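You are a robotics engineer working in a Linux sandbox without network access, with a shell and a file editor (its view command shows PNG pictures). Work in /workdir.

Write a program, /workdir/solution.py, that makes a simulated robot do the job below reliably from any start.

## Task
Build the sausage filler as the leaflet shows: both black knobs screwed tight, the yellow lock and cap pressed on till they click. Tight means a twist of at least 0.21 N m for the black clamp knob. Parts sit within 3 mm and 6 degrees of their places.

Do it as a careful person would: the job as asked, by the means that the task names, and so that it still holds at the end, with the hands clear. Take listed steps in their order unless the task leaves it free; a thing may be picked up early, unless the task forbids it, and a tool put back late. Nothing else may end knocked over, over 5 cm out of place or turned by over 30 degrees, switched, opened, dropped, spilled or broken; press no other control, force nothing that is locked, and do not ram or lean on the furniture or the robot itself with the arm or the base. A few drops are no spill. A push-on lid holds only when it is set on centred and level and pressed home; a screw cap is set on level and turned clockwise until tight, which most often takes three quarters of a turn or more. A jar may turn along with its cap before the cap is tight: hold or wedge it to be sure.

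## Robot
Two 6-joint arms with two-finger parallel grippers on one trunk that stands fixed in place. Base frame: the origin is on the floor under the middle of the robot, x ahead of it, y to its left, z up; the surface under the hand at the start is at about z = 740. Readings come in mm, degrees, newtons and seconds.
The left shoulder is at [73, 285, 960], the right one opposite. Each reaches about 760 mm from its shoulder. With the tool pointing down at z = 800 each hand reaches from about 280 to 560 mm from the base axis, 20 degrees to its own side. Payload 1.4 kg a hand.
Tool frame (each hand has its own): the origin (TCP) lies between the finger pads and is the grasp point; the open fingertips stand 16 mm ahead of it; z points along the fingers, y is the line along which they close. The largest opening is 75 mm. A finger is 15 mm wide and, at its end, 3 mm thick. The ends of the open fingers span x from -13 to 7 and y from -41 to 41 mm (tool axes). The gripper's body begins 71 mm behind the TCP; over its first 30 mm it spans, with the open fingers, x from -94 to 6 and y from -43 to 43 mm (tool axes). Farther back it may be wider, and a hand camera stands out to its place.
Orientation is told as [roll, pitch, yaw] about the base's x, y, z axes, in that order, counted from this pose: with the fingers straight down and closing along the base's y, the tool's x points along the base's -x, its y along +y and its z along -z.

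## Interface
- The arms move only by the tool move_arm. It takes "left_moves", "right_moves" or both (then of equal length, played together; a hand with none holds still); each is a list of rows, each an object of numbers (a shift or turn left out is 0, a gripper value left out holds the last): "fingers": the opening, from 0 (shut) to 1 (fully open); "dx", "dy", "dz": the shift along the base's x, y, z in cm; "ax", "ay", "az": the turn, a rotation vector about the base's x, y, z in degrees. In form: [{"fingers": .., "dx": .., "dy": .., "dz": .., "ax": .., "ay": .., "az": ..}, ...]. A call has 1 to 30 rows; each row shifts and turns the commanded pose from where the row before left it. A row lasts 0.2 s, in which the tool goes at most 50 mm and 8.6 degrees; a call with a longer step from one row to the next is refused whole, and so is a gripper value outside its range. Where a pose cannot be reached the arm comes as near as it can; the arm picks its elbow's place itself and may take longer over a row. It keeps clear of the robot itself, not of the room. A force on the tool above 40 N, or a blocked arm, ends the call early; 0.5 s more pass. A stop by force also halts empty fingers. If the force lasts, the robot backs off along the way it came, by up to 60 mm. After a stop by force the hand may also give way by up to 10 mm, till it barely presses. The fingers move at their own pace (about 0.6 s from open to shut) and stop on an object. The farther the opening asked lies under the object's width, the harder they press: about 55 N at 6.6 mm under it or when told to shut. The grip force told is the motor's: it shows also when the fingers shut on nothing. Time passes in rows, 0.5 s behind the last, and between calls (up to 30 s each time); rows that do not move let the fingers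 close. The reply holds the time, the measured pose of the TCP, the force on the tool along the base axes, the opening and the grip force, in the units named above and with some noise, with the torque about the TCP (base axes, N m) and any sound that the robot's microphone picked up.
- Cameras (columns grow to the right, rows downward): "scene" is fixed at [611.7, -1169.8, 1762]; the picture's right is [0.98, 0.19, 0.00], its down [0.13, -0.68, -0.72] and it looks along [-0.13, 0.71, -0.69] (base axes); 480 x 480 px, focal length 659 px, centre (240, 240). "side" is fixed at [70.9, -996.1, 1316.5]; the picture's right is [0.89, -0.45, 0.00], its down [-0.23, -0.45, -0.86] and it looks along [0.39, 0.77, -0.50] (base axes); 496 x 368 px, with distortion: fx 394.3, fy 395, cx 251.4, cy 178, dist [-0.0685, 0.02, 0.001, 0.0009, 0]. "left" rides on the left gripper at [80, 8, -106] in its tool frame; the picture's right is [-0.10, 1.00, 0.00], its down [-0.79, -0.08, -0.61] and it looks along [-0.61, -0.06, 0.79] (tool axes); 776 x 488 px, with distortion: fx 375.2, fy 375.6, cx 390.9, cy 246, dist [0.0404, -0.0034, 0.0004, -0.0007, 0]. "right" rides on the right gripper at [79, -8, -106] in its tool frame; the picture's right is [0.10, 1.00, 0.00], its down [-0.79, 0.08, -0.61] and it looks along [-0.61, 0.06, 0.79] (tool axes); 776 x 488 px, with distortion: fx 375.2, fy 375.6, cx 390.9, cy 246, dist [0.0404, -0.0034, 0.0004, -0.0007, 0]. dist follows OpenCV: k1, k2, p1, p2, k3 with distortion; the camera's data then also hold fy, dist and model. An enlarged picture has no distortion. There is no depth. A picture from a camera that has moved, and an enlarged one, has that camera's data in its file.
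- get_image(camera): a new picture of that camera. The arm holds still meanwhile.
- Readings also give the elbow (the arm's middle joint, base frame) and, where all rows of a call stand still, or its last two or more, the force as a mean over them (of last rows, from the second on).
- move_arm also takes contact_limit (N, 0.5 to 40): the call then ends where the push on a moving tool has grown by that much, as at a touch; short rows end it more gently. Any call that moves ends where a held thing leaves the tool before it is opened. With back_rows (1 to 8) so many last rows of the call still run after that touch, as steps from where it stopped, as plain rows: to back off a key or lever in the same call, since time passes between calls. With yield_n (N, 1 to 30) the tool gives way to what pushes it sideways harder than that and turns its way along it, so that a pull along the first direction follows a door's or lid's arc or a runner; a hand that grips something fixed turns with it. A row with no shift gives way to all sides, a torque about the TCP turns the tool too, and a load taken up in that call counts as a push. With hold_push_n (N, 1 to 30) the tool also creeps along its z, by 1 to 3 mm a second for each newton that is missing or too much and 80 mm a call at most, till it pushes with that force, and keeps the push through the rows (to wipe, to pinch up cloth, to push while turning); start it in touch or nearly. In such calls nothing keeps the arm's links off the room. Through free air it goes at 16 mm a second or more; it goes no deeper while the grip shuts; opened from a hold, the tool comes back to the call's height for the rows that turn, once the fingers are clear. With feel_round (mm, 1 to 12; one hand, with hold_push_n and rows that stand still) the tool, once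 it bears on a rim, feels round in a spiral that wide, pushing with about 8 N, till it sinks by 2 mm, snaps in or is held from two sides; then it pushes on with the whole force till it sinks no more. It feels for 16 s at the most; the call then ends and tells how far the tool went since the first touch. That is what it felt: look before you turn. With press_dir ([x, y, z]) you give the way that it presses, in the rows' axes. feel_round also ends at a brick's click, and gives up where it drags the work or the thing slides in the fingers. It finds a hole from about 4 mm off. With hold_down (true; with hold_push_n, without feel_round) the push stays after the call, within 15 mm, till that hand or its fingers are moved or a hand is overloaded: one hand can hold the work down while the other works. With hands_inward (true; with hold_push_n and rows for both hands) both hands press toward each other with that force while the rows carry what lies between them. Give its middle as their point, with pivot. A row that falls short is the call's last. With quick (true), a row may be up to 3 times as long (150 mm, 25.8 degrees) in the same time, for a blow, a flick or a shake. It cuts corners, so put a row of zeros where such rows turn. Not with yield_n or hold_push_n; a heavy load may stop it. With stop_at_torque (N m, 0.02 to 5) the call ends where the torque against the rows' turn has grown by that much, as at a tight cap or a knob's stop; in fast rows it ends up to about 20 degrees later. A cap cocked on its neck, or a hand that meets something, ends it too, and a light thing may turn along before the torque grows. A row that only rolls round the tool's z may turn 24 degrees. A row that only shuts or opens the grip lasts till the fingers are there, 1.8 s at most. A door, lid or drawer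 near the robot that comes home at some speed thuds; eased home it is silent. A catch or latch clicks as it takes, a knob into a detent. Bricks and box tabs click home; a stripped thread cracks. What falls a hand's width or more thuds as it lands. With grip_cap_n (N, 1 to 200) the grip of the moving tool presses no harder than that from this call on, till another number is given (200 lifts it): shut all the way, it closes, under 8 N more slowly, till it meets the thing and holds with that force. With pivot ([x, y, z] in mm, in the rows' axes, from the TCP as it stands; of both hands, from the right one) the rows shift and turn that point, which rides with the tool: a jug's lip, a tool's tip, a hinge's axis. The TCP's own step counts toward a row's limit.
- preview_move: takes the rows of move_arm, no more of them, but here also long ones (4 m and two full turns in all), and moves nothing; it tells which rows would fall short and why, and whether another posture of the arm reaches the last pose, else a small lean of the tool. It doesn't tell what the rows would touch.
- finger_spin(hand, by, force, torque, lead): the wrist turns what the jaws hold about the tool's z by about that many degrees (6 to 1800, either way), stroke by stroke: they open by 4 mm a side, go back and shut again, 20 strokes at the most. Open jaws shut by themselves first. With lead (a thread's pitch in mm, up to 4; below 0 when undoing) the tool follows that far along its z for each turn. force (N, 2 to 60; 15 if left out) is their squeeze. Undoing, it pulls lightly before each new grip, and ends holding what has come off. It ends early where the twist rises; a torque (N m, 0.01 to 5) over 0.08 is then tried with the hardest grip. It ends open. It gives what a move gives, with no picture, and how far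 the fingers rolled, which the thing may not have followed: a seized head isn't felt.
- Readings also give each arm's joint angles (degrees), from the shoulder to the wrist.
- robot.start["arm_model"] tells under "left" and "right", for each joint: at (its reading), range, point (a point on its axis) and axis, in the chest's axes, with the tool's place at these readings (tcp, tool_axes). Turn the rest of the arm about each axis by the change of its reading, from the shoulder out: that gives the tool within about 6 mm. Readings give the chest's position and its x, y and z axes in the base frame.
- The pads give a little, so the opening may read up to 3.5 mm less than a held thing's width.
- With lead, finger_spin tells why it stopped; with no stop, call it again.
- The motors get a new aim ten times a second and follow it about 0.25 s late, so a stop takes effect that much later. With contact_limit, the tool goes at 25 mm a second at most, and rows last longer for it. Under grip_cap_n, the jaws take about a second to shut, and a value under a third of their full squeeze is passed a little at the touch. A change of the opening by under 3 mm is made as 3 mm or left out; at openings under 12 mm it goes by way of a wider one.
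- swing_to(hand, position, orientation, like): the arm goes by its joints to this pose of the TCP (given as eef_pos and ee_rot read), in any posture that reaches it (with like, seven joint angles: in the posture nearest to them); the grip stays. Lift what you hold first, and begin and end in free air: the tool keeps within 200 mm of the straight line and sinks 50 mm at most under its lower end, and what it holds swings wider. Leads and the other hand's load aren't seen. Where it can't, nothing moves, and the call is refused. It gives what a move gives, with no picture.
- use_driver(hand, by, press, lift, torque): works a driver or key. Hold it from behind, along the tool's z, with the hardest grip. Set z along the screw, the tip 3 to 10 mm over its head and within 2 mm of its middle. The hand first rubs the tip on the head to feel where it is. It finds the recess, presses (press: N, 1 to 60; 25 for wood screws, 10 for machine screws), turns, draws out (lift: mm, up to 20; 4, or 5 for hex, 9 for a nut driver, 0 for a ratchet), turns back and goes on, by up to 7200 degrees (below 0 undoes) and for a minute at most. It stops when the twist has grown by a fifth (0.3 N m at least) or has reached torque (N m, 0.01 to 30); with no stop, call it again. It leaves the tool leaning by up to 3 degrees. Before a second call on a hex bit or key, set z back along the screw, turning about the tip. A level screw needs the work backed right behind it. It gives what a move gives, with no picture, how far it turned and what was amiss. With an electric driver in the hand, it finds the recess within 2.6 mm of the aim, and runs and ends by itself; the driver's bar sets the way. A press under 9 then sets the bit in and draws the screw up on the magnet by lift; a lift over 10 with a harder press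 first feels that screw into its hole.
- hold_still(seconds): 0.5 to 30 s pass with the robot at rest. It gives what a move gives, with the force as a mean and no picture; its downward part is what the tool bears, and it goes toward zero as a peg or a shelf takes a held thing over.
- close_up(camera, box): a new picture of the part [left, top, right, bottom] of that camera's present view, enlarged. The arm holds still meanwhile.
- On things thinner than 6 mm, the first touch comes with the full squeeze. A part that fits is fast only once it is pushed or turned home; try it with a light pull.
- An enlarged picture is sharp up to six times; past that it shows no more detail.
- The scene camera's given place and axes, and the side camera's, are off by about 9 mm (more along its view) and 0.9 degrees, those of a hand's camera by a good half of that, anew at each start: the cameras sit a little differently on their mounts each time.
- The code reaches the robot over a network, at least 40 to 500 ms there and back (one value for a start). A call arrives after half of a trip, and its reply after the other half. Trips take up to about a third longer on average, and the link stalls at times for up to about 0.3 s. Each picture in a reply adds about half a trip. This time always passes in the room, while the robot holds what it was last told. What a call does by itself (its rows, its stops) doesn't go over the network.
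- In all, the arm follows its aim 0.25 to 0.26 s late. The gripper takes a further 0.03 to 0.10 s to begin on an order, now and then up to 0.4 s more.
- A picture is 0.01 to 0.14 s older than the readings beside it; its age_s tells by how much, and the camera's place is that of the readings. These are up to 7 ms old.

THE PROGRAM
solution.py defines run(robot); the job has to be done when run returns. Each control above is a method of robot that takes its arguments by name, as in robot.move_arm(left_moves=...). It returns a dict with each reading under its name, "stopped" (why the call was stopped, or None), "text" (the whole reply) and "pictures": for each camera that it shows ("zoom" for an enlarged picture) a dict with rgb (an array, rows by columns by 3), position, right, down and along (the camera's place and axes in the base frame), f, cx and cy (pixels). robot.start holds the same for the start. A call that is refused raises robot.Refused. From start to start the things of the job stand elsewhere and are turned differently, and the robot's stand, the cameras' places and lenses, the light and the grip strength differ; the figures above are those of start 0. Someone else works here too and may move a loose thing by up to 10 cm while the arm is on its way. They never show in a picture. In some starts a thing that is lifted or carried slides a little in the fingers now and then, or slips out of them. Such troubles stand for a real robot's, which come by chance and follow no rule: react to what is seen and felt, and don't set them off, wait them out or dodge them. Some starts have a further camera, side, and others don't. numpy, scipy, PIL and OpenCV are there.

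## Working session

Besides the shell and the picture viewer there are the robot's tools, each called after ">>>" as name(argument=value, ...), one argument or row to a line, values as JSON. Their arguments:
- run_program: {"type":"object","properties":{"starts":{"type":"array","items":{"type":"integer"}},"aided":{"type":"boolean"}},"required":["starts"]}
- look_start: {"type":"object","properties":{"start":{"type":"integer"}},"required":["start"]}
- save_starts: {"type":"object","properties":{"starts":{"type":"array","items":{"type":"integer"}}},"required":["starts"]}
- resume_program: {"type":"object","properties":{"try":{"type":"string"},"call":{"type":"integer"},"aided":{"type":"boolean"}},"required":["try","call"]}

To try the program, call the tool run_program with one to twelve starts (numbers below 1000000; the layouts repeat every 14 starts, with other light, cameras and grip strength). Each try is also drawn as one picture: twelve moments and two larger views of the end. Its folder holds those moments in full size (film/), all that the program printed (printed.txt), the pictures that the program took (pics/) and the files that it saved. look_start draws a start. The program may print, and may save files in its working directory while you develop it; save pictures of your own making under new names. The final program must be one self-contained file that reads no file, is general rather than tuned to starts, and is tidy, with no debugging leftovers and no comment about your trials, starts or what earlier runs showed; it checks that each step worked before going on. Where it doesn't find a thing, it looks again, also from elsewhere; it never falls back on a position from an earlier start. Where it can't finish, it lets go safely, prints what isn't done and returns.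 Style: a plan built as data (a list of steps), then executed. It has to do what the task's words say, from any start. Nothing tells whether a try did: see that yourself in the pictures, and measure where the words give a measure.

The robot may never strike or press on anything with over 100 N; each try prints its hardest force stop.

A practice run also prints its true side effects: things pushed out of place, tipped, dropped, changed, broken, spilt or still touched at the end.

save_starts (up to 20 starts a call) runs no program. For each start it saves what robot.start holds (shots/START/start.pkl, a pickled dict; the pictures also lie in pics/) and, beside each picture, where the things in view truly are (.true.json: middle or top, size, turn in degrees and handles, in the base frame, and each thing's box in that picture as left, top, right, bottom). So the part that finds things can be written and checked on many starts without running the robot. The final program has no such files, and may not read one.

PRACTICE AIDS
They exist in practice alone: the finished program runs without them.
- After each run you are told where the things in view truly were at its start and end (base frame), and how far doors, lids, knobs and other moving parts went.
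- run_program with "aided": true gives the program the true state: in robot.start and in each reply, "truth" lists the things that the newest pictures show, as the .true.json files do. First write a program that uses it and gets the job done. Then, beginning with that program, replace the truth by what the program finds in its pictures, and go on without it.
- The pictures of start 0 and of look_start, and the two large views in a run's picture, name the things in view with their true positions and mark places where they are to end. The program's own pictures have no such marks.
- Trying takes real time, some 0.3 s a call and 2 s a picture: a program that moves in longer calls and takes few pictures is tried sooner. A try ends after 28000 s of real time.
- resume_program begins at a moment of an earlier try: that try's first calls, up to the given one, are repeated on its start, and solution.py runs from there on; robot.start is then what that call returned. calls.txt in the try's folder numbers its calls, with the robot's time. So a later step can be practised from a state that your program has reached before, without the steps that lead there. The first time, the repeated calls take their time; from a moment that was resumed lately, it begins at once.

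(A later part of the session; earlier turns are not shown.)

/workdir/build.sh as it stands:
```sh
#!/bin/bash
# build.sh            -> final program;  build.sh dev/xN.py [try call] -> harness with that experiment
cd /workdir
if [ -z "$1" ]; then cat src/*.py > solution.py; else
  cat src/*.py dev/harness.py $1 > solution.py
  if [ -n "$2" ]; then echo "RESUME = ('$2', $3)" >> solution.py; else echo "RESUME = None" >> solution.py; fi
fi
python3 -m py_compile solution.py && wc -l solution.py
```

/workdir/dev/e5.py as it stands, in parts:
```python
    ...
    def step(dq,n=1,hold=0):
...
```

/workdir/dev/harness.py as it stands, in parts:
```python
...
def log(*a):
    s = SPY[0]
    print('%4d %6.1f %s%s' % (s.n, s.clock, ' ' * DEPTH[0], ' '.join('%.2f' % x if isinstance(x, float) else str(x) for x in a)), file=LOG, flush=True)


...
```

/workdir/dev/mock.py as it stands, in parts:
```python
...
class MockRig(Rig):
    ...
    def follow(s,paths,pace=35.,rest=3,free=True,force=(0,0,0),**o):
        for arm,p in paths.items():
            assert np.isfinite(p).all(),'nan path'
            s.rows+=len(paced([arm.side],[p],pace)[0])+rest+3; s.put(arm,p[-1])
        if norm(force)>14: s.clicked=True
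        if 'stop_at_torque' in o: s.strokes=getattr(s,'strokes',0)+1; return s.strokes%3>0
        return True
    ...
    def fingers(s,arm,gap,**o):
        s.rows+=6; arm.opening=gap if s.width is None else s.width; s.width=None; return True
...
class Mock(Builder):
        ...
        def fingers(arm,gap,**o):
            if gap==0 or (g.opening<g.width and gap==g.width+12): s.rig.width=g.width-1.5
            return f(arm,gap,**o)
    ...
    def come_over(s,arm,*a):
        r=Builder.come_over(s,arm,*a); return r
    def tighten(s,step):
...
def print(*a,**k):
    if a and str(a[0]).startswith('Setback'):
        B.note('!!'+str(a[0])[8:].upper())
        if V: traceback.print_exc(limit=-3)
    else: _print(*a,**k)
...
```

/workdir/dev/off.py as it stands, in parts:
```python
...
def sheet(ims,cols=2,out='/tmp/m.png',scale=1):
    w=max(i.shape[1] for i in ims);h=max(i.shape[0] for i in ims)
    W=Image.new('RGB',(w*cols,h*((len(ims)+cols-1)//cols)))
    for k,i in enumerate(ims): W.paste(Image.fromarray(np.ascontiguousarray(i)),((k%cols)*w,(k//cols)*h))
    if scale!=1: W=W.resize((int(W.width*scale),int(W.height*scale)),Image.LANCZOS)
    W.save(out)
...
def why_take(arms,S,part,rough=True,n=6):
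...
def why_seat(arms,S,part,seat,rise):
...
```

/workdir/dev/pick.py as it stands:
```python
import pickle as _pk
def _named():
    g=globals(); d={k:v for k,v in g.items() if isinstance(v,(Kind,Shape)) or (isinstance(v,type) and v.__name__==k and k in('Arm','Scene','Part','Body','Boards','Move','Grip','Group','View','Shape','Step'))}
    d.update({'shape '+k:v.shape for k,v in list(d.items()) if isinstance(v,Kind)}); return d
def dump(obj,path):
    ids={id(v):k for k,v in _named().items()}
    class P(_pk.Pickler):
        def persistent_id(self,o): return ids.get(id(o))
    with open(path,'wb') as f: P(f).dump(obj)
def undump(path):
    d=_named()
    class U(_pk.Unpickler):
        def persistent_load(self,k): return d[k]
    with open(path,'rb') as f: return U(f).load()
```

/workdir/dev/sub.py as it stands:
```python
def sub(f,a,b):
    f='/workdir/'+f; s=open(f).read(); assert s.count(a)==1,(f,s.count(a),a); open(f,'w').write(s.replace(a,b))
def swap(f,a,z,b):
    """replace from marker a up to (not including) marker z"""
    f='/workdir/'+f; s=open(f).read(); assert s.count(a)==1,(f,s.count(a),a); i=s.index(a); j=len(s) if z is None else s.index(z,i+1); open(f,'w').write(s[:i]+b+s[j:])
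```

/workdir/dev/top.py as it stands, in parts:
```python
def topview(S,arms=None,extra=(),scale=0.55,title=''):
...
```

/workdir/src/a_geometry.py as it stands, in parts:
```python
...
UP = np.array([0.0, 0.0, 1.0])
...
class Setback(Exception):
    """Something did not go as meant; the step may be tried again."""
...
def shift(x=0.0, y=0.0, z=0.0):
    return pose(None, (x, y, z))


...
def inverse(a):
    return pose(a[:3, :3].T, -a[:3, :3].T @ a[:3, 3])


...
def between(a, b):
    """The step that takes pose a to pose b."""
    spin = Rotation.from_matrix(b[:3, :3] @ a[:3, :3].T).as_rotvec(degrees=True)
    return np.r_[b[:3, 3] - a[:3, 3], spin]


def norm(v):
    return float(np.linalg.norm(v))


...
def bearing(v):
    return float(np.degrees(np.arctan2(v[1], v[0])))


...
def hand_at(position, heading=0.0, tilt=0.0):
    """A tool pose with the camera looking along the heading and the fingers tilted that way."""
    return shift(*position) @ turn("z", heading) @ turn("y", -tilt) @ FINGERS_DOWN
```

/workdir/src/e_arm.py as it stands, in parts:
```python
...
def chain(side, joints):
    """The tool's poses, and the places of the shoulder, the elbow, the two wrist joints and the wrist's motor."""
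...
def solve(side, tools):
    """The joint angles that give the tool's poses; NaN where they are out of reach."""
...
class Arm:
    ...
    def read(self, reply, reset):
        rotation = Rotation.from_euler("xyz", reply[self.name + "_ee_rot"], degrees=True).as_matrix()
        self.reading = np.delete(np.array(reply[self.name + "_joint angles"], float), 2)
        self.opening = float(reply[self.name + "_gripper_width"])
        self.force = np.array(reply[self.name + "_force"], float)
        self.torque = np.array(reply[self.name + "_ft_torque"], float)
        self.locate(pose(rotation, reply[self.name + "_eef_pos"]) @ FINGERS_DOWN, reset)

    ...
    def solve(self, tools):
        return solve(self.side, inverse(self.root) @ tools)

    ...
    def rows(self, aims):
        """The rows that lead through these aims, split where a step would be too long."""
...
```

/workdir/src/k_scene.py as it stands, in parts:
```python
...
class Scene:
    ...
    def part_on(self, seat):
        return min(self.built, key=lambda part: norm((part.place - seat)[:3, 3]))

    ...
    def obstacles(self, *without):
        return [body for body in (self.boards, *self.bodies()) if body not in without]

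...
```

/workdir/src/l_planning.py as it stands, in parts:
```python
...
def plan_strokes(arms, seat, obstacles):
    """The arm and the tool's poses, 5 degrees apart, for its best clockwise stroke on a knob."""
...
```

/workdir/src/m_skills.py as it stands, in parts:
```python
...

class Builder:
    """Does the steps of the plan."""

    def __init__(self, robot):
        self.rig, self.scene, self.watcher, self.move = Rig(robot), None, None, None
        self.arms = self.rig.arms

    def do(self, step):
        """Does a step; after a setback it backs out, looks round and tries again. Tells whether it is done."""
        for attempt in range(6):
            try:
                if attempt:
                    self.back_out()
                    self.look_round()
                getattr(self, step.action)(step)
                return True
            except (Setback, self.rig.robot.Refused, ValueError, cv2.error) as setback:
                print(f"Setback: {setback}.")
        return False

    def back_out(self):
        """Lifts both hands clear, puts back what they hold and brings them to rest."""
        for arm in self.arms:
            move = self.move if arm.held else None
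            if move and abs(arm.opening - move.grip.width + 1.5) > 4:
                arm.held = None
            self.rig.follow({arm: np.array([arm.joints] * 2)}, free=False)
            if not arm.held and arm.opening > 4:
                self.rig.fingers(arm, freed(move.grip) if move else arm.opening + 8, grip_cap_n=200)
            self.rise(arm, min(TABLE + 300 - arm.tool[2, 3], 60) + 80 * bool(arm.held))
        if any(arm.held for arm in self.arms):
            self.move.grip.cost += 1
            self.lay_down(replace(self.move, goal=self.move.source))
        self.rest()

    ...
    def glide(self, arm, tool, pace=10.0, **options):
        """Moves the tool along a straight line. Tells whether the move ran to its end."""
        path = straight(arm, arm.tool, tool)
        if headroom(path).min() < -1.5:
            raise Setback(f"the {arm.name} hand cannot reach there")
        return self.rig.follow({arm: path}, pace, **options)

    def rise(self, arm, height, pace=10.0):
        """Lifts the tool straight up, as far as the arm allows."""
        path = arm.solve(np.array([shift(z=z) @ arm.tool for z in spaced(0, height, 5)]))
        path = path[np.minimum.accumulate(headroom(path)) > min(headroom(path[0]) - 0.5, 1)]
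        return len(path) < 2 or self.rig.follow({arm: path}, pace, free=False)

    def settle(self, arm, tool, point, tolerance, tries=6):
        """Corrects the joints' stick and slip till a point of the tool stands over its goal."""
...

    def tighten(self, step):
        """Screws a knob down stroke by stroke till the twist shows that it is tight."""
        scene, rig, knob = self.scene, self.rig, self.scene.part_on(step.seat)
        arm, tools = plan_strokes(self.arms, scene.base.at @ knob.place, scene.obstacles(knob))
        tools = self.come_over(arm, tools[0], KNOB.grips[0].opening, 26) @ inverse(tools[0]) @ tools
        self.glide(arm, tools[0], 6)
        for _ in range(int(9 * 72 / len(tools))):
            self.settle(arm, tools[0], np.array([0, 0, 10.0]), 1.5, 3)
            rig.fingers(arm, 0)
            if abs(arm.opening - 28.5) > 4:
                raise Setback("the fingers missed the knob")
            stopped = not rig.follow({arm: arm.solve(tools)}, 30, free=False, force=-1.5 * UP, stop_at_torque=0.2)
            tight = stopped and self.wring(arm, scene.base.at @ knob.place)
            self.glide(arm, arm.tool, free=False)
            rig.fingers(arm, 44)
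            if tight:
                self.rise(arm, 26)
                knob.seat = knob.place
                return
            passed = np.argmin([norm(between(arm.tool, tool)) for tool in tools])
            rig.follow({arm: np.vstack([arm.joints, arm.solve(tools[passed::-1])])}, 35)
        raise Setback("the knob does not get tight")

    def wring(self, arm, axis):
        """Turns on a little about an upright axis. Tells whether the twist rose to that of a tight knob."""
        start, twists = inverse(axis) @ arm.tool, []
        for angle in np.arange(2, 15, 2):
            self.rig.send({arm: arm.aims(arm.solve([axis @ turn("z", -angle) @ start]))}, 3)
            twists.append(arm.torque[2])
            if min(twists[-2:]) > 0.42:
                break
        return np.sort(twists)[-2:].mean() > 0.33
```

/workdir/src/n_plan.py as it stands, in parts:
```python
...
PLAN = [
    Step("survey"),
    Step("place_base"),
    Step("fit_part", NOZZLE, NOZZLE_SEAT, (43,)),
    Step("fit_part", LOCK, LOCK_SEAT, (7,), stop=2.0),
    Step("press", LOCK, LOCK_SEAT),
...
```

```bash
cd /workdir; cat > /tmp/ed.py <<'E'
exec(open('dev/sub.py').read())
swap('src/m_skills.py','    def tighten(self','    def wring','''    def tighten(self, step):
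        """Screws a knob down stroke by stroke till the twist shows that it is tight."""
        scene, rig, knob = self.scene, self.rig, self.scene.part_on(step.seat)
        arm, tools = plan_strokes(self.arms, scene.base.at @ knob.place, scene.obstacles(knob))
        middle = len(tools) // 2
        tools = self.come_over(arm, tools[middle], 46, 26) @ inverse(tools[middle]) @ tools
        self.glide(arm, tools[middle], 6)

        def swing_to(last):
            first = np.argmin([norm(between(arm.tool, tool)) for tool in tools])
            passed = np.linspace(first, last, abs(last - first) + 1).astype(int)
            rig.follow({arm: np.vstack([arm.joints, arm.solve(tools[passed])])}, 35)

        for _ in range(9 * 72 // len(tools)):
            swing_to(0)
            self.settle(arm, tools[0], np.array([0, 0, 10.0]), 1.5, 3)
            rig.fingers(arm, 0)
            if abs(arm.opening - 28.5) > 4:
                raise Setback("the fingers missed the knob")
            stopped = not rig.follow({arm: arm.solve(tools)}, 30, free=False, force=-1.5 * UP, stop_at_torque=0.2)
            tight = stopped and self.wring(arm, scene.base.at @ knob.place)
            self.glide(arm, arm.tool, free=False)
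            rig.fingers(arm, 44)
            if tight:
                swing_to(middle)
                self.rise(arm, 26)
                knob.seat = knob.place
                return
        raise Setback("the knob does not get tight")

''')
E
python3 /tmp/ed.py; export OMP_NUM_THREADS=1 OPENBLAS_NUM_THREADS=1; sed -i 's/for attempt in range(6):/for attempt in range(ATTEMPTS):/' src/m_skills.py; sed -i 's/^class Builder:/ATTEMPTS = 6\n\n\nclass Builder:/' src/m_skills.py; sed -i 's/^V=/ATTEMPTS=2; V=/' dev/mock.py;  (python3 dev/mock.py 0 1 2 3 4 5 6 > /tmp/a.txt 2>&1 & python3 dev/mock.py 7 8 9 10 11 12 13 > /tmp/b.txt 2>&1; wait); cat /tmp/a.txt /tmp/b.txt
```

```text
0 FAIL fit part (yellow cap) cpu 49 sim 780: park lock(r 1.6), pull r 160, @(383,-65|-29), nozzle r33>26 c3.5, park lock(r 1.7), lock r26>64 c4.0, ring l18>18 c2.5, NOWATCH, barrel l34>34 c3.4, piston l34>34 c3.5, bridge r18>18 c4.2, washer r18>18 c1.7, washer r18>18 c1.4, knob r18>18 c1.6, turn r205, knob r26>26 c2.8, turn l205, wheel r18>18 c2.1, !! THE YELLOW CAP CANNOT BE MOVED., !! NUMBER OF SAMPLES, -12, MUST BE NON-NEGATIVE..
1 FAIL fit part (red bridge) cpu 26 sim 352: park lock(l 1.6), pull l 232, @(424,81|156), nozzle l17>10 c3.4, park lock(l 3.2), lock l47>43 c5.0, ring l0>0 c2.8, NOWATCH, barrel l47>47 c4.9, piston l34>34 c3.4, !! THE RED BRIDGE CANNOT BE MOVED.
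2 FAIL fit part (black knob) cpu 29 sim 602: nozzle r15>18 c3.2, park lock(l 2.0), lock r36>54 c4.4, ring l34>34 c3.9, barrel r47>47 c4.4, piston r54>54 c5.6, bridge r10>10 c2.2, washer r18>18 c1.5, washer r24>24 c7.5, knob r18>18 c1.9, turn r205, !! THE BLACK KNOB CANNOT BE MOVED.
3 FAIL fit part (yellow lock) cpu 11 sim 77: pull r 19, @(407,-170|-108), nozzle l17>10 c3.7, NOWATCH, !! THE YELLOW LOCK CANNOT BE MOVED.
4 FAIL fit part (red bridge) cpu 30 sim 445: park knob(l 1.4), park lock(r 2.8), park nozzle(l 1.6), park washer(r 1.6), pull l 258, @(439,94|-24), pull r 14, @(426,95|-18), nozzle l3>10 c2.4, NOWATCH, lock r26>64 c3.8, ring l0>0 c2.0, NOWATCH, barrel l26>26 c2.4, piston l47>47 c5.2, !! THE RED BRIDGE CANNOT BE MOVED.
5 FAIL fit part (washer) cpu 80 sim 420: park barrel(l 1.6), pull l 191, @(425,283|177), nozzle l7>0 c2.2, park barrel(l 3.1), lock l42>48 c4.9, ring l12>12 c3.8, barrel l26>26 c2.4, piston l18>18 c1.8, bridge l41>41 c3.8, !! THE WASHER CANNOT BE MOVED., !! NUMBER OF SAMPLES, -12, MUST BE NON-NEGATIVE..
6 FAIL fit part (yellow lock) cpu 15 sim 181: park knob(l 1.5), park nozzle(r 1.4), park washer(r 1.2), pull r 254, @(395,-65|41), nozzle r7>0 c2.2, !! THE YELLOW LOCK CANNOT BE MOVED.
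7 FAIL fit part (piston) cpu 19 sim 265: pull l 63, @(428,-193|-158), nozzle l33>26 c4.8, park lock(l 1.9), lock r42>48 c4.2, NOWATCH, ring l34>34 c4.6, barrel r47>47 c5.3, !! THE PISTON CANNOT BE MOVED.
8 FAIL fit part (barrel) cpu 33 sim 339: park nozzle(r 1.7), park washer(l 1.3), pull r 221, @(378,-73|55), nozzle r3>10 c2.3, park lock(r 6.6), lock l26>64 c3.7, ring l10>10 c2.0, !! THE BARREL CANNOT BE MOVED.
9 FAIL fit part (yellow lock) cpu 17 sim 251: park knob(r 1.1), park cap(r 1.2), park barrel(r 3.7), park nozzle(r 2.3), park washer(l 2.0), pull r 130, @(584,-89|-105), pull r 198, @(432,-133|-146), nozzle r17>10 c3.0, NOWATCH, !! THE YELLOW LOCK CANNOT BE MOVED.
10 FAIL fit part (piston) cpu 26 sim 394: park knob(r 1.3), park cap(r 1.6), pull l 184, @(376,11|139), park barrel(l 1.7), park lock(l 3.0), nozzle l43>37 c10.3, park knob(r 1.3), lock l26>64 c8.5, NOWATCH, ring l12>12 c2.7, NOWATCH, barrel l18>18 c1.4, NOWATCH, !! THE PISTON CANNOT BE MOVED.
11 FAIL fit part (yellow lock) cpu 8 sim 91: pull r 24, @(440,-236|-93), nozzle r7>0 c3.1, !! THE YELLOW LOCK CANNOT BE MOVED.
12 FAIL fit part (nozzle) cpu 7 sim 62: park barrel(r 1.4), pull r 147, @(422,-169|-128), !! THE NOZZLE CANNOT BE MOVED.
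13 OK cpu 51 sim 908: park knob(r 1.2), park washer(r 1.3), pull l 190, @(424,-87|148), nozzle l7>0 c3.9, NOWATCH, park lock(l 3.1), lock l47>43 c6.4, ring l18>18 c3.6, barrel l26>26 c3.4, piston l41>41 c4.7, park bridge(r 4.7), bridge r18>18 c3.3, washer r18>18 c1.4, washer r18>18 c1.9, knob r18>18 c1.3, turn r205, knob r18>18 c1.8, turn r175, wheel r18>18 c2.2, cap r18>18 c1.6
```

```bash
cd /workdir; sed -i 's/self.rise(arm, min(TABLE + 300 - arm.tool\[2, 3\], 60) + 80 \* bool(arm.held))/self.rise(arm, 130 if arm.held else np.clip(TABLE + 290 - arm.tool[2, 3], 0, 60))/' src/m_skills.py; cat > dev/diag.py <<'E'
exec(open('dev/off.py').read()); exec(open('dev/pick.py').read()); exec(open('dev/top.py').read())
ims=[]
for arg in sys.argv[1:]:
    st,seed=map(int,(arg+':0').split(':')[:2]); arms,S,k=undump(f'/tmp/fail_{st}_{seed}.pkl'); step=PLAN[k]; ims.append(topview(S,scale=.33,title=arg))
    if step.kind is None: continue
    for p in S.loose:
        if p.kind is step.kind:
            print(arg,p.kind.name,p.middle.round(),'yaw %.0f'%bearing(p.at[:,0]),'r',[round(norm((p.middle-a.shoulder)[:2])) for a in arms])
            print('  take',why_take(arms,S,p)[:7]); print('  seat',why_seat(arms,S,p,S.base.at@shift(z=step.release)@step.seat,step.entries[0]+14)[:7])
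sheet(ims,3)
E
python3 dev/diag.py 0 1 2 3 4 5 6 7 8 9 10 11 12 | tr -d "'"
```

```text
0 yellow cap [ 344. -155.  748.] yaw 0 r [536, 319]
  take [((right, red bridge), 38), ((right, hand wheel), 38), ((right, nozzle), 33), ((left, red bridge), 22), ((left, hand wheel), 22), ((left, yellow lock), 19), ((right, barrel), 15)]
  seat [((right, ok, 26), 10), ((right, ok, 34), 10), ((right, ok, 41), 10), ((right, ok, 47), 10), ((left, ok, 41), 9), ((left, ok, 47), 9), ((right, ok, 18), 9)]
1 red bridge [ 691. -202.  761.] yaw 86 r [807, 639]
  take [((right, ok, rough), 1)]
  seat [((left, ok, 18), 3), ((left, ok, 26), 3), ((left, ok, 34), 3), ((left, ok, 41), 3), ((left, ok, 47), 3), ((left, ok, 10), 1)]
2 black knob [ 205. -207.  750.] yaw -0 r [528, 172]
  take [((right, STAND), 15), ((right, red bridge), 11), ((left, STAND), 9), ((left, red bridge), 6), ((left, BASE), 1)]
  seat [((right, ok, 0), 17), ((right, ok, 10), 15), ((right, ok, 18), 15), ((right, ok, 26), 13), ((right, ok, 34), 12), ((right, ok, 41), 11), ((right, ok, 47), 11)]
3 yellow lock [643. 173. 746.] yaw -10 r [597, 751]
  take [((left, ok, rough), 3)]
  seat [((left, BASE), 1), ((left, STAND), 1), ((right, BASE), 1), ((right, STAND), 1)]
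4 red bridge [ 631. -176.  761.] yaw 108 r [743, 585]
  take [((right, ok, rough), 8), ((right, red bridge), 1)]
  seat [((left, ok, 18), 3), ((left, ok, 26), 3), ((left, ok, 34), 3), ((left, ok, 41), 3), ((left, ok, 47), 3), ((left, ok, 10), 2)]
5 washer [466. -87. 742.] yaw -0 r [561, 459]
  take [((right, ok, ), 118), ((left, ok, ), 38), ((left, black knob), 2), ((right, seed), 1)]
  seat [((left, ok, 10), 15), ((left, ok, 18), 15), ((left, ok, 26), 14), ((left, ok, 0), 13), ((left, ok, 34), 13), ((left, ok, 12), 12), ((left, ok, 41), 12)]
5 washer [466. -83. 742.] yaw -0 r [558, 460]
  take [((right, ok, ), 117), ((left, ok, ), 41), ((left, black knob), 2), ((right, seed), 2)]
  seat [((left, ok, 10), 15), ((left, ok, 18), 15), ((left, ok, 26), 14), ((left, ok, 0), 13), ((left, ok, 34), 13), ((left, ok, 12), 12), ((left, ok, 41), 12)]
6 yellow lock [423. 222. 746.] yaw -128 r [372, 636]
  take [((left, ok, rough), 15), ((left, barrel), 4), ((left, ok, ), 2), ((left, blue ring), 2), ((left, SEAL_BOARD), 2), ((left, piston), 2), ((right, ok, rough), 2)]
  seat [((right, BASE), 5), ((left, BASE), 1), ((left, seed), 1), ((right, seed), 1)]
7 piston [736.  70. 829.] yaw 6 r [714, 771]
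  take []
  seat [((right, ok, 47), 10), ((right, ok, 54), 10), ((right, ok, 34), 9), ((right, ok, 41), 9), ((right, ok, 26), 8), ((right, ok, 18), 6), ((left, ok, 54), 3)]
8 barrel [726. 116. 795.] yaw 0 r [691, 785]
  take []
  seat [((right, BASE), 72), ((left, BASE), 33), ((right, ok, 18), 23), ((right, ok, 34), 23), ((right, ok, 26), 22), ((left, ok, 34), 19), ((right, ok, 0), 19)]
9 yellow lock [385. -34. 746.] yaw 134 r [466, 420]
  take [((left, nozzle), 21), ((right, nozzle), 17), ((right, BASE), 13), ((left, BASE), 12), ((left, seed), 4)]
  seat [((right, BASE), 3), ((left, BASE), 1), ((left, ok, 64), 1), ((right, ok, 62), 1), ((right, ok, 54), 1), ((right, ok, 48), 1), ((right, ok, 43), 1)]
10 piston [760. 232. 829.] yaw 5 r [703, 879]
  take []
  seat [((left, ok, 34), 9), ((left, ok, 41), 9), ((left, ok, 47), 9), ((left, ok, 54), 9), ((right, ok, 47), 9), ((right, ok, 54), 9), ((right, ok, 34), 8)]
11 yellow lock [217. 113. 746.] yaw -56 r [244, 441]
  take [((left, STAND), 15), ((right, STAND), 8), ((right, seed), 1)]
  seat [((left, BASE), 1), ((left, ok, 64), 1), ((right, BASE), 1), ((right, ok, 64), 1)]
12 nozzle [ 712. -100.  753.] yaw 99 r [765, 682]
  take [((right, BASE), 1)]
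  seat [((right, BASE), 137), ((left, BASE), 45), ((right, ok, 18), 12), ((right, STAND), 11), ((left, ok, 49), 9), ((right, ok, 49), 9), ((left, STAND), 7)]
```

View /tmp/m.png

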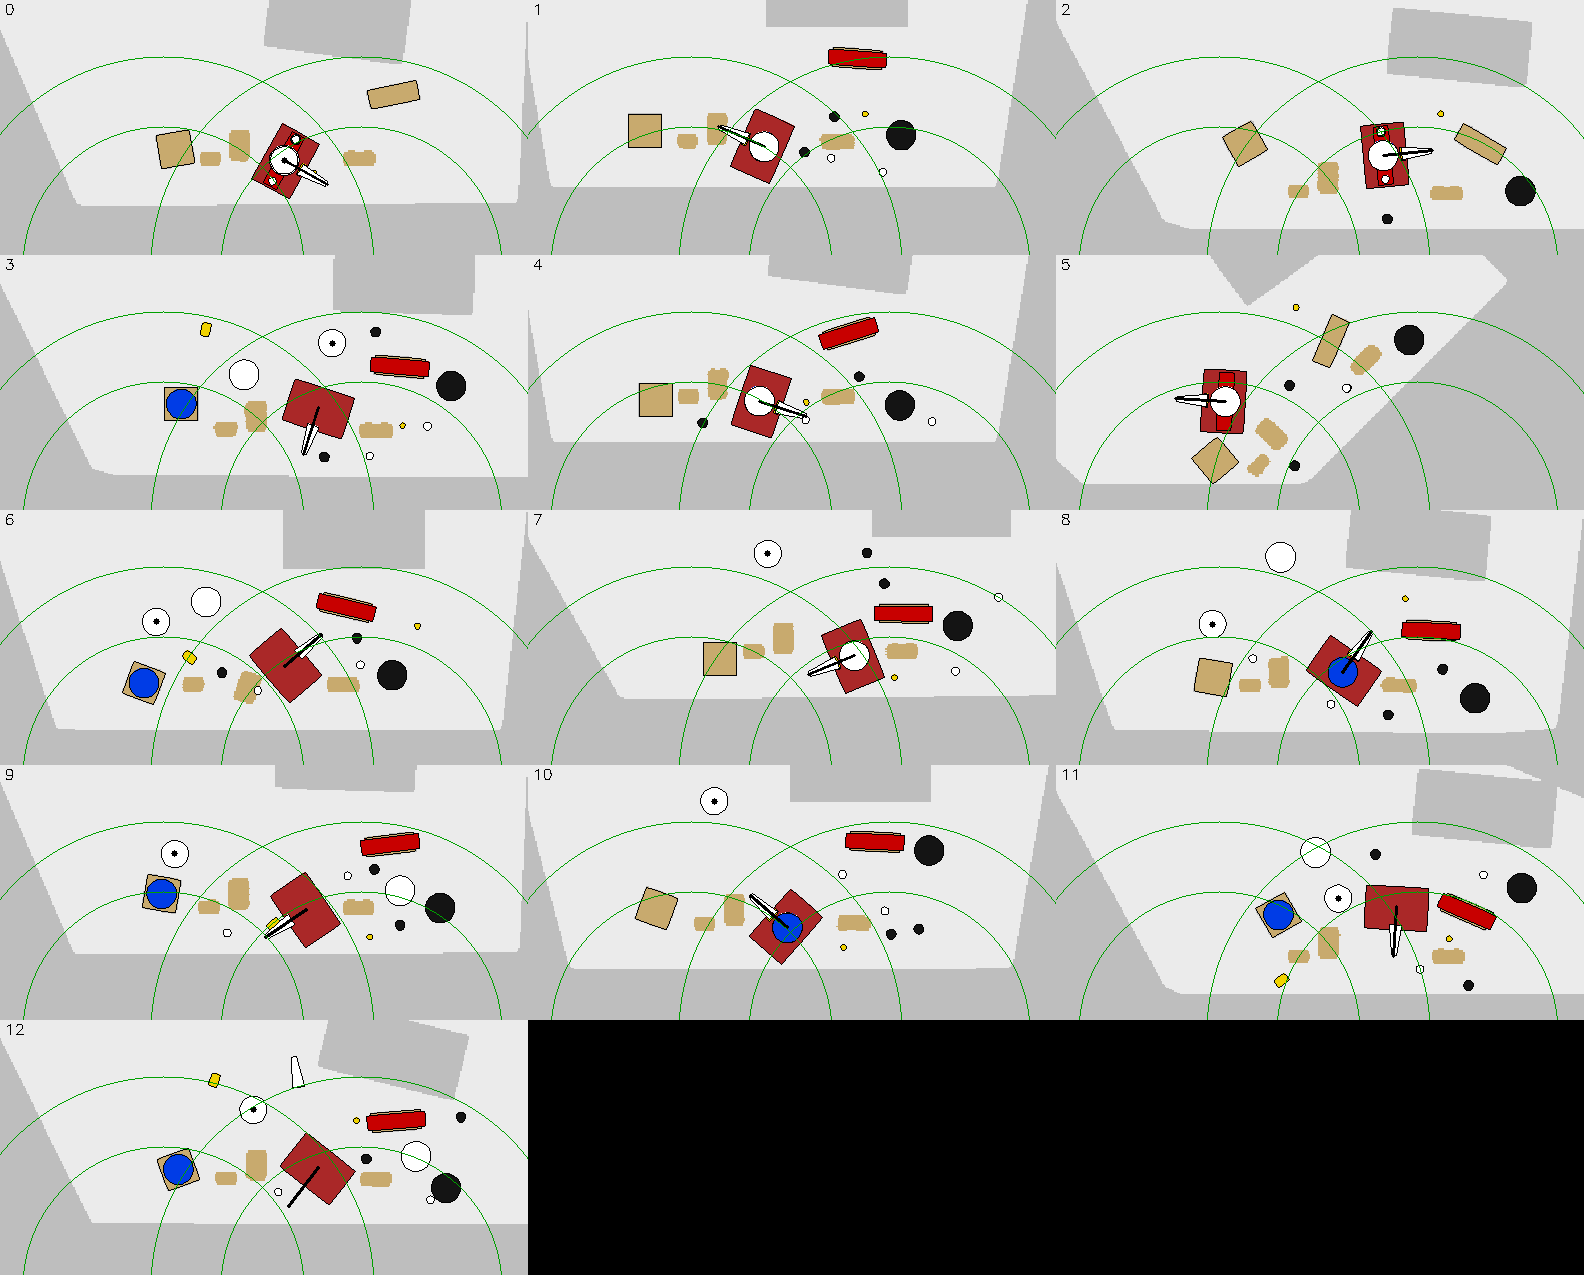

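```bash
cd /workdir; cat > dev/x5.py <<'E'
def experiment(b, first):
    arm = b.arms[1]; R = b.rig.robot._r
    b.rig.fingers(arm, 46)
    def ask(tool):
        T = chain(arm.side, arm.aim)[0]; rows = []
        way = [shift(110, 0, 200) @ tool, shift(110, 0, 0) @ tool] + [shift(x) @ tool for x in range(100, -41, -5)][:28]
        for W in way:
            s = between(T, W) * (0.1, 0.1, 0.1, 1, 1, 1); rows.append(dict(zip(("dx", "dy", "dz", "ax", "ay", "az"), s.tolist()))); T = W
        return R.preview_move(right_moves=rows)['text']
    for head, tilt, z in ((90, 0, 756), (0, 0, 756), (0, -24, 756), (90, 0, 800), (90, 0, 700), (-90, 0, 756)):
        y = -120 if head >= 0 else -500
        log(head, tilt, z, ask(hand_at((200, y, z), head, tilt))[:900])
E
./build.sh dev/x5.py
```

```text
2654 solution.py
```

>>> run_program(
  starts=[2],
)

```text
start 2: the program ran to its end; ended at 2 s after 7 calls; force stops 0; side effects: none; picture: runs/030_start2/film.png
truly, at the start (base frame, mm): sausage filler base middle [399.0, -200.0, 841.0], turned 6.0 degrees; filling nozzle middle [223.0, -71.0, 753.0], turned -180.0 degrees; blue sealing ring middle [434.0, 220.0, 756.0], turned -61.0 degrees; filler barrel middle [675.0, -46.0, 795.0], turned 122.0 degrees; piston middle [571.0, 132.0, 829.0], turned 86.0 degrees; red bridge middle [438.0, -487.0, 761.0], turned -120.0 degrees; nylon washer middle [456.0, -364.0, 742.0], turned -70.0 degrees; nylon washer middle [222.0, -260.0, 742.0], turned -176.0 degrees; hand wheel middle [297.0, -608.0, 747.0], turned 117.0 degrees; yellow nozzle lock middle [379.0, 97.0, 746.0], turned 86.0 degrees; black clamp knob middle [209.0, -207.0, 748.0], turned -174.0 degrees; black clamp knob middle [561.0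, -263.0, 748.0], turned -161.0 degrees; yellow spindle cap middle [526.0, -366.0, 748.0], turned -60.0 degrees; lock rest middle [290.0, 60.0, 746.0], turned -90.0 degrees; nozzle rest middle [330.0, -30.0, 748.0], turned -90.0 degrees; washer rest middle [290.0, -390.0, 747.0], turned -90.0 degrees
truly, at the end (base frame, mm): sausage filler base middle [399.0, -200.0, 841.0], turned 6.0 degrees; filling nozzle middle [223.0, -71.0, 753.0], turned -180.0 degrees; blue sealing ring middle [434.0, 220.0, 756.0], turned -61.0 degrees; filler barrel middle [675.0, -46.0, 795.0], turned 122.0 degrees; piston middle [571.0, 132.0, 829.0], turned 86.0 degrees; red bridge middle [438.0, -487.0, 761.0], turned -120.0 degrees; nylon washer middle [456.0, -364.0, 742.0], turned -70.0 degrees; nylon washer middle [222.0, -260.0, 742.0], turned -176.0 degrees; hand wheel middle [297.0, -608.0, 747.0], turned 117.0 degrees; yellow nozzle lock middle [379.0, 97.0, 746.0], turned 86.0 degrees; black clamp knob middle [209.0, -207.0, 748.0], turned -174.0 degrees; black clamp knob middle [561.0, -263.0, 748.0], turned -161.0 degrees; yellow spindle cap middle [526.0, -366.0, 748.0], turned -60.0 degrees; lock rest middle [290.0, 60.0, 746.0], turned -90.0 degrees; nozzle rest middle [330.0, -30.0, 748.0], turned -90.0 degrees; washer rest middle [290.0, -390.0, 747.0], turned -90.0 degrees
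calls 1 clock 1 cpu 1
```

```bash
cd /workdir; cat runs/030_start2/log.txt | cut -c1-700 | head -40
```

```text
   1    1.0 90 0 756 right hand would fall short: row 1, 2, 3, 4, 5, 6, 7, 8, 9, 10, 11, 12, 13, 14, 15, 16, 17, 18, 19, 20, 21, 22, 23, 24, 25, 26, 27, 28, 29, 30 (row 1: the arm would meet the other arm; short by 63.0 mm and 13.0 degrees; no clear posture reaches the last pose from here)
   1    1.0 0 0 756 right hand would fall short: row 30 (row 30: the arm would meet the robot's body; short by 6.0 mm and 0.0 degrees; no clear posture reaches the last pose from here; it does with the tool turned by [-11.0, 11.0, 0.0] degrees about the base axes)
   1    1.0 0 -24 756 right hand would fall short: row 1 (row 1: joint 4 at its end (1 is at the shoulder); short by 59.0 mm and 4.0 degrees; another posture of the arm reaches the last pose)
   1    1.0 90 0 800 right hand would fall short: row 1, 2, 3, 4, 5, 6, 7, 8, 9, 10, 11, 12, 13, 14, 15, 16, 17, 18, 19, 20, 21, 22, 23, 24, 25, 26, 27, 28, 29, 30 (row 1: the arm would meet the other arm; short by 63.0 mm and 13.0 degrees; no clear posture reaches the last pose from here)
   1    1.0 90 0 700 right hand would fall short: row 1, 2, 3, 4, 5, 6, 7, 8, 9, 10, 11, 12, 13, 14, 15, 16, 17, 18, 19, 20, 21, 22, 23, 24, 25, 26, 27, 28, 29, 30 (row 1: the arm would meet the other arm; short by 37.0 mm and 8.0 degrees; no clear posture reaches the last pose from here; it does with the tool turned by [0.0, 30.0, 0.0] degrees about the base axes)
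   1    1.0 -90 0 756 every row is in reach
```

```bash
cd /workdir && ls && wc -l src/*.py dev/*.py
```

```text
__pycache__
build.sh
dev
mont.py
pics
runs
shots
solution.py
src
start0
truth.py
    92 src/a_geometry.py
   171 src/b_shapes.py
   216 src/c_parts.py
   242 src/d_vision.py
   229 src/e_arm.py
    95 src/f_calibration.py
    73 src/i_rig.py
   108 src/j_survey.py
   251 src/k_scene.py
   405 src/l_planning.py
   518 src/m_skills.py
    53 src/n_plan.py
    36 dev/basefit.py
    10 dev/diag.py
    85 dev/dims.py
    13 dev/e1.py
     9 dev/e10.py
     6 dev/e11.py
    29 dev/e2.py
    21 dev/e3.py
    32 dev/e4.py
    24 dev/e5.py
    36 dev/e6.py
    67 dev/e7.py
    42 dev/e8.py
    38 dev/e9.py
    23 dev/fingerfit.py
    13 dev/fkerr.py
    47 dev/fkerr2.py
     8 dev/frames.py
   188 dev/harness.py
    30 dev/kin.py
     6 dev/lagshow.py
    58 dev/lib0.py
   101 dev/mock.py
   118 dev/off.py
    14 dev/pick.py
     5 dev/sub.py
    11 dev/t1.py
    19 dev/t10.py
    21 dev/t11.py
    19 dev/t12.py
    19 dev/t13.py
    27 dev/t14.py
    17 dev/t2.py
    15 dev/t3.py
    44 dev/t4.py
    15 dev/t5.py
    14 dev/t6.py
    34 dev/t7.py
    21 dev/t8.py
     9 dev/t9.py
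    15 dev/top.py
    19 dev/traces.py
     9 dev/x1.py
    37 dev/x2.py
    29 dev/x3.py
     4 dev/x4.py
    12 dev/x5.py
  3922 total
```

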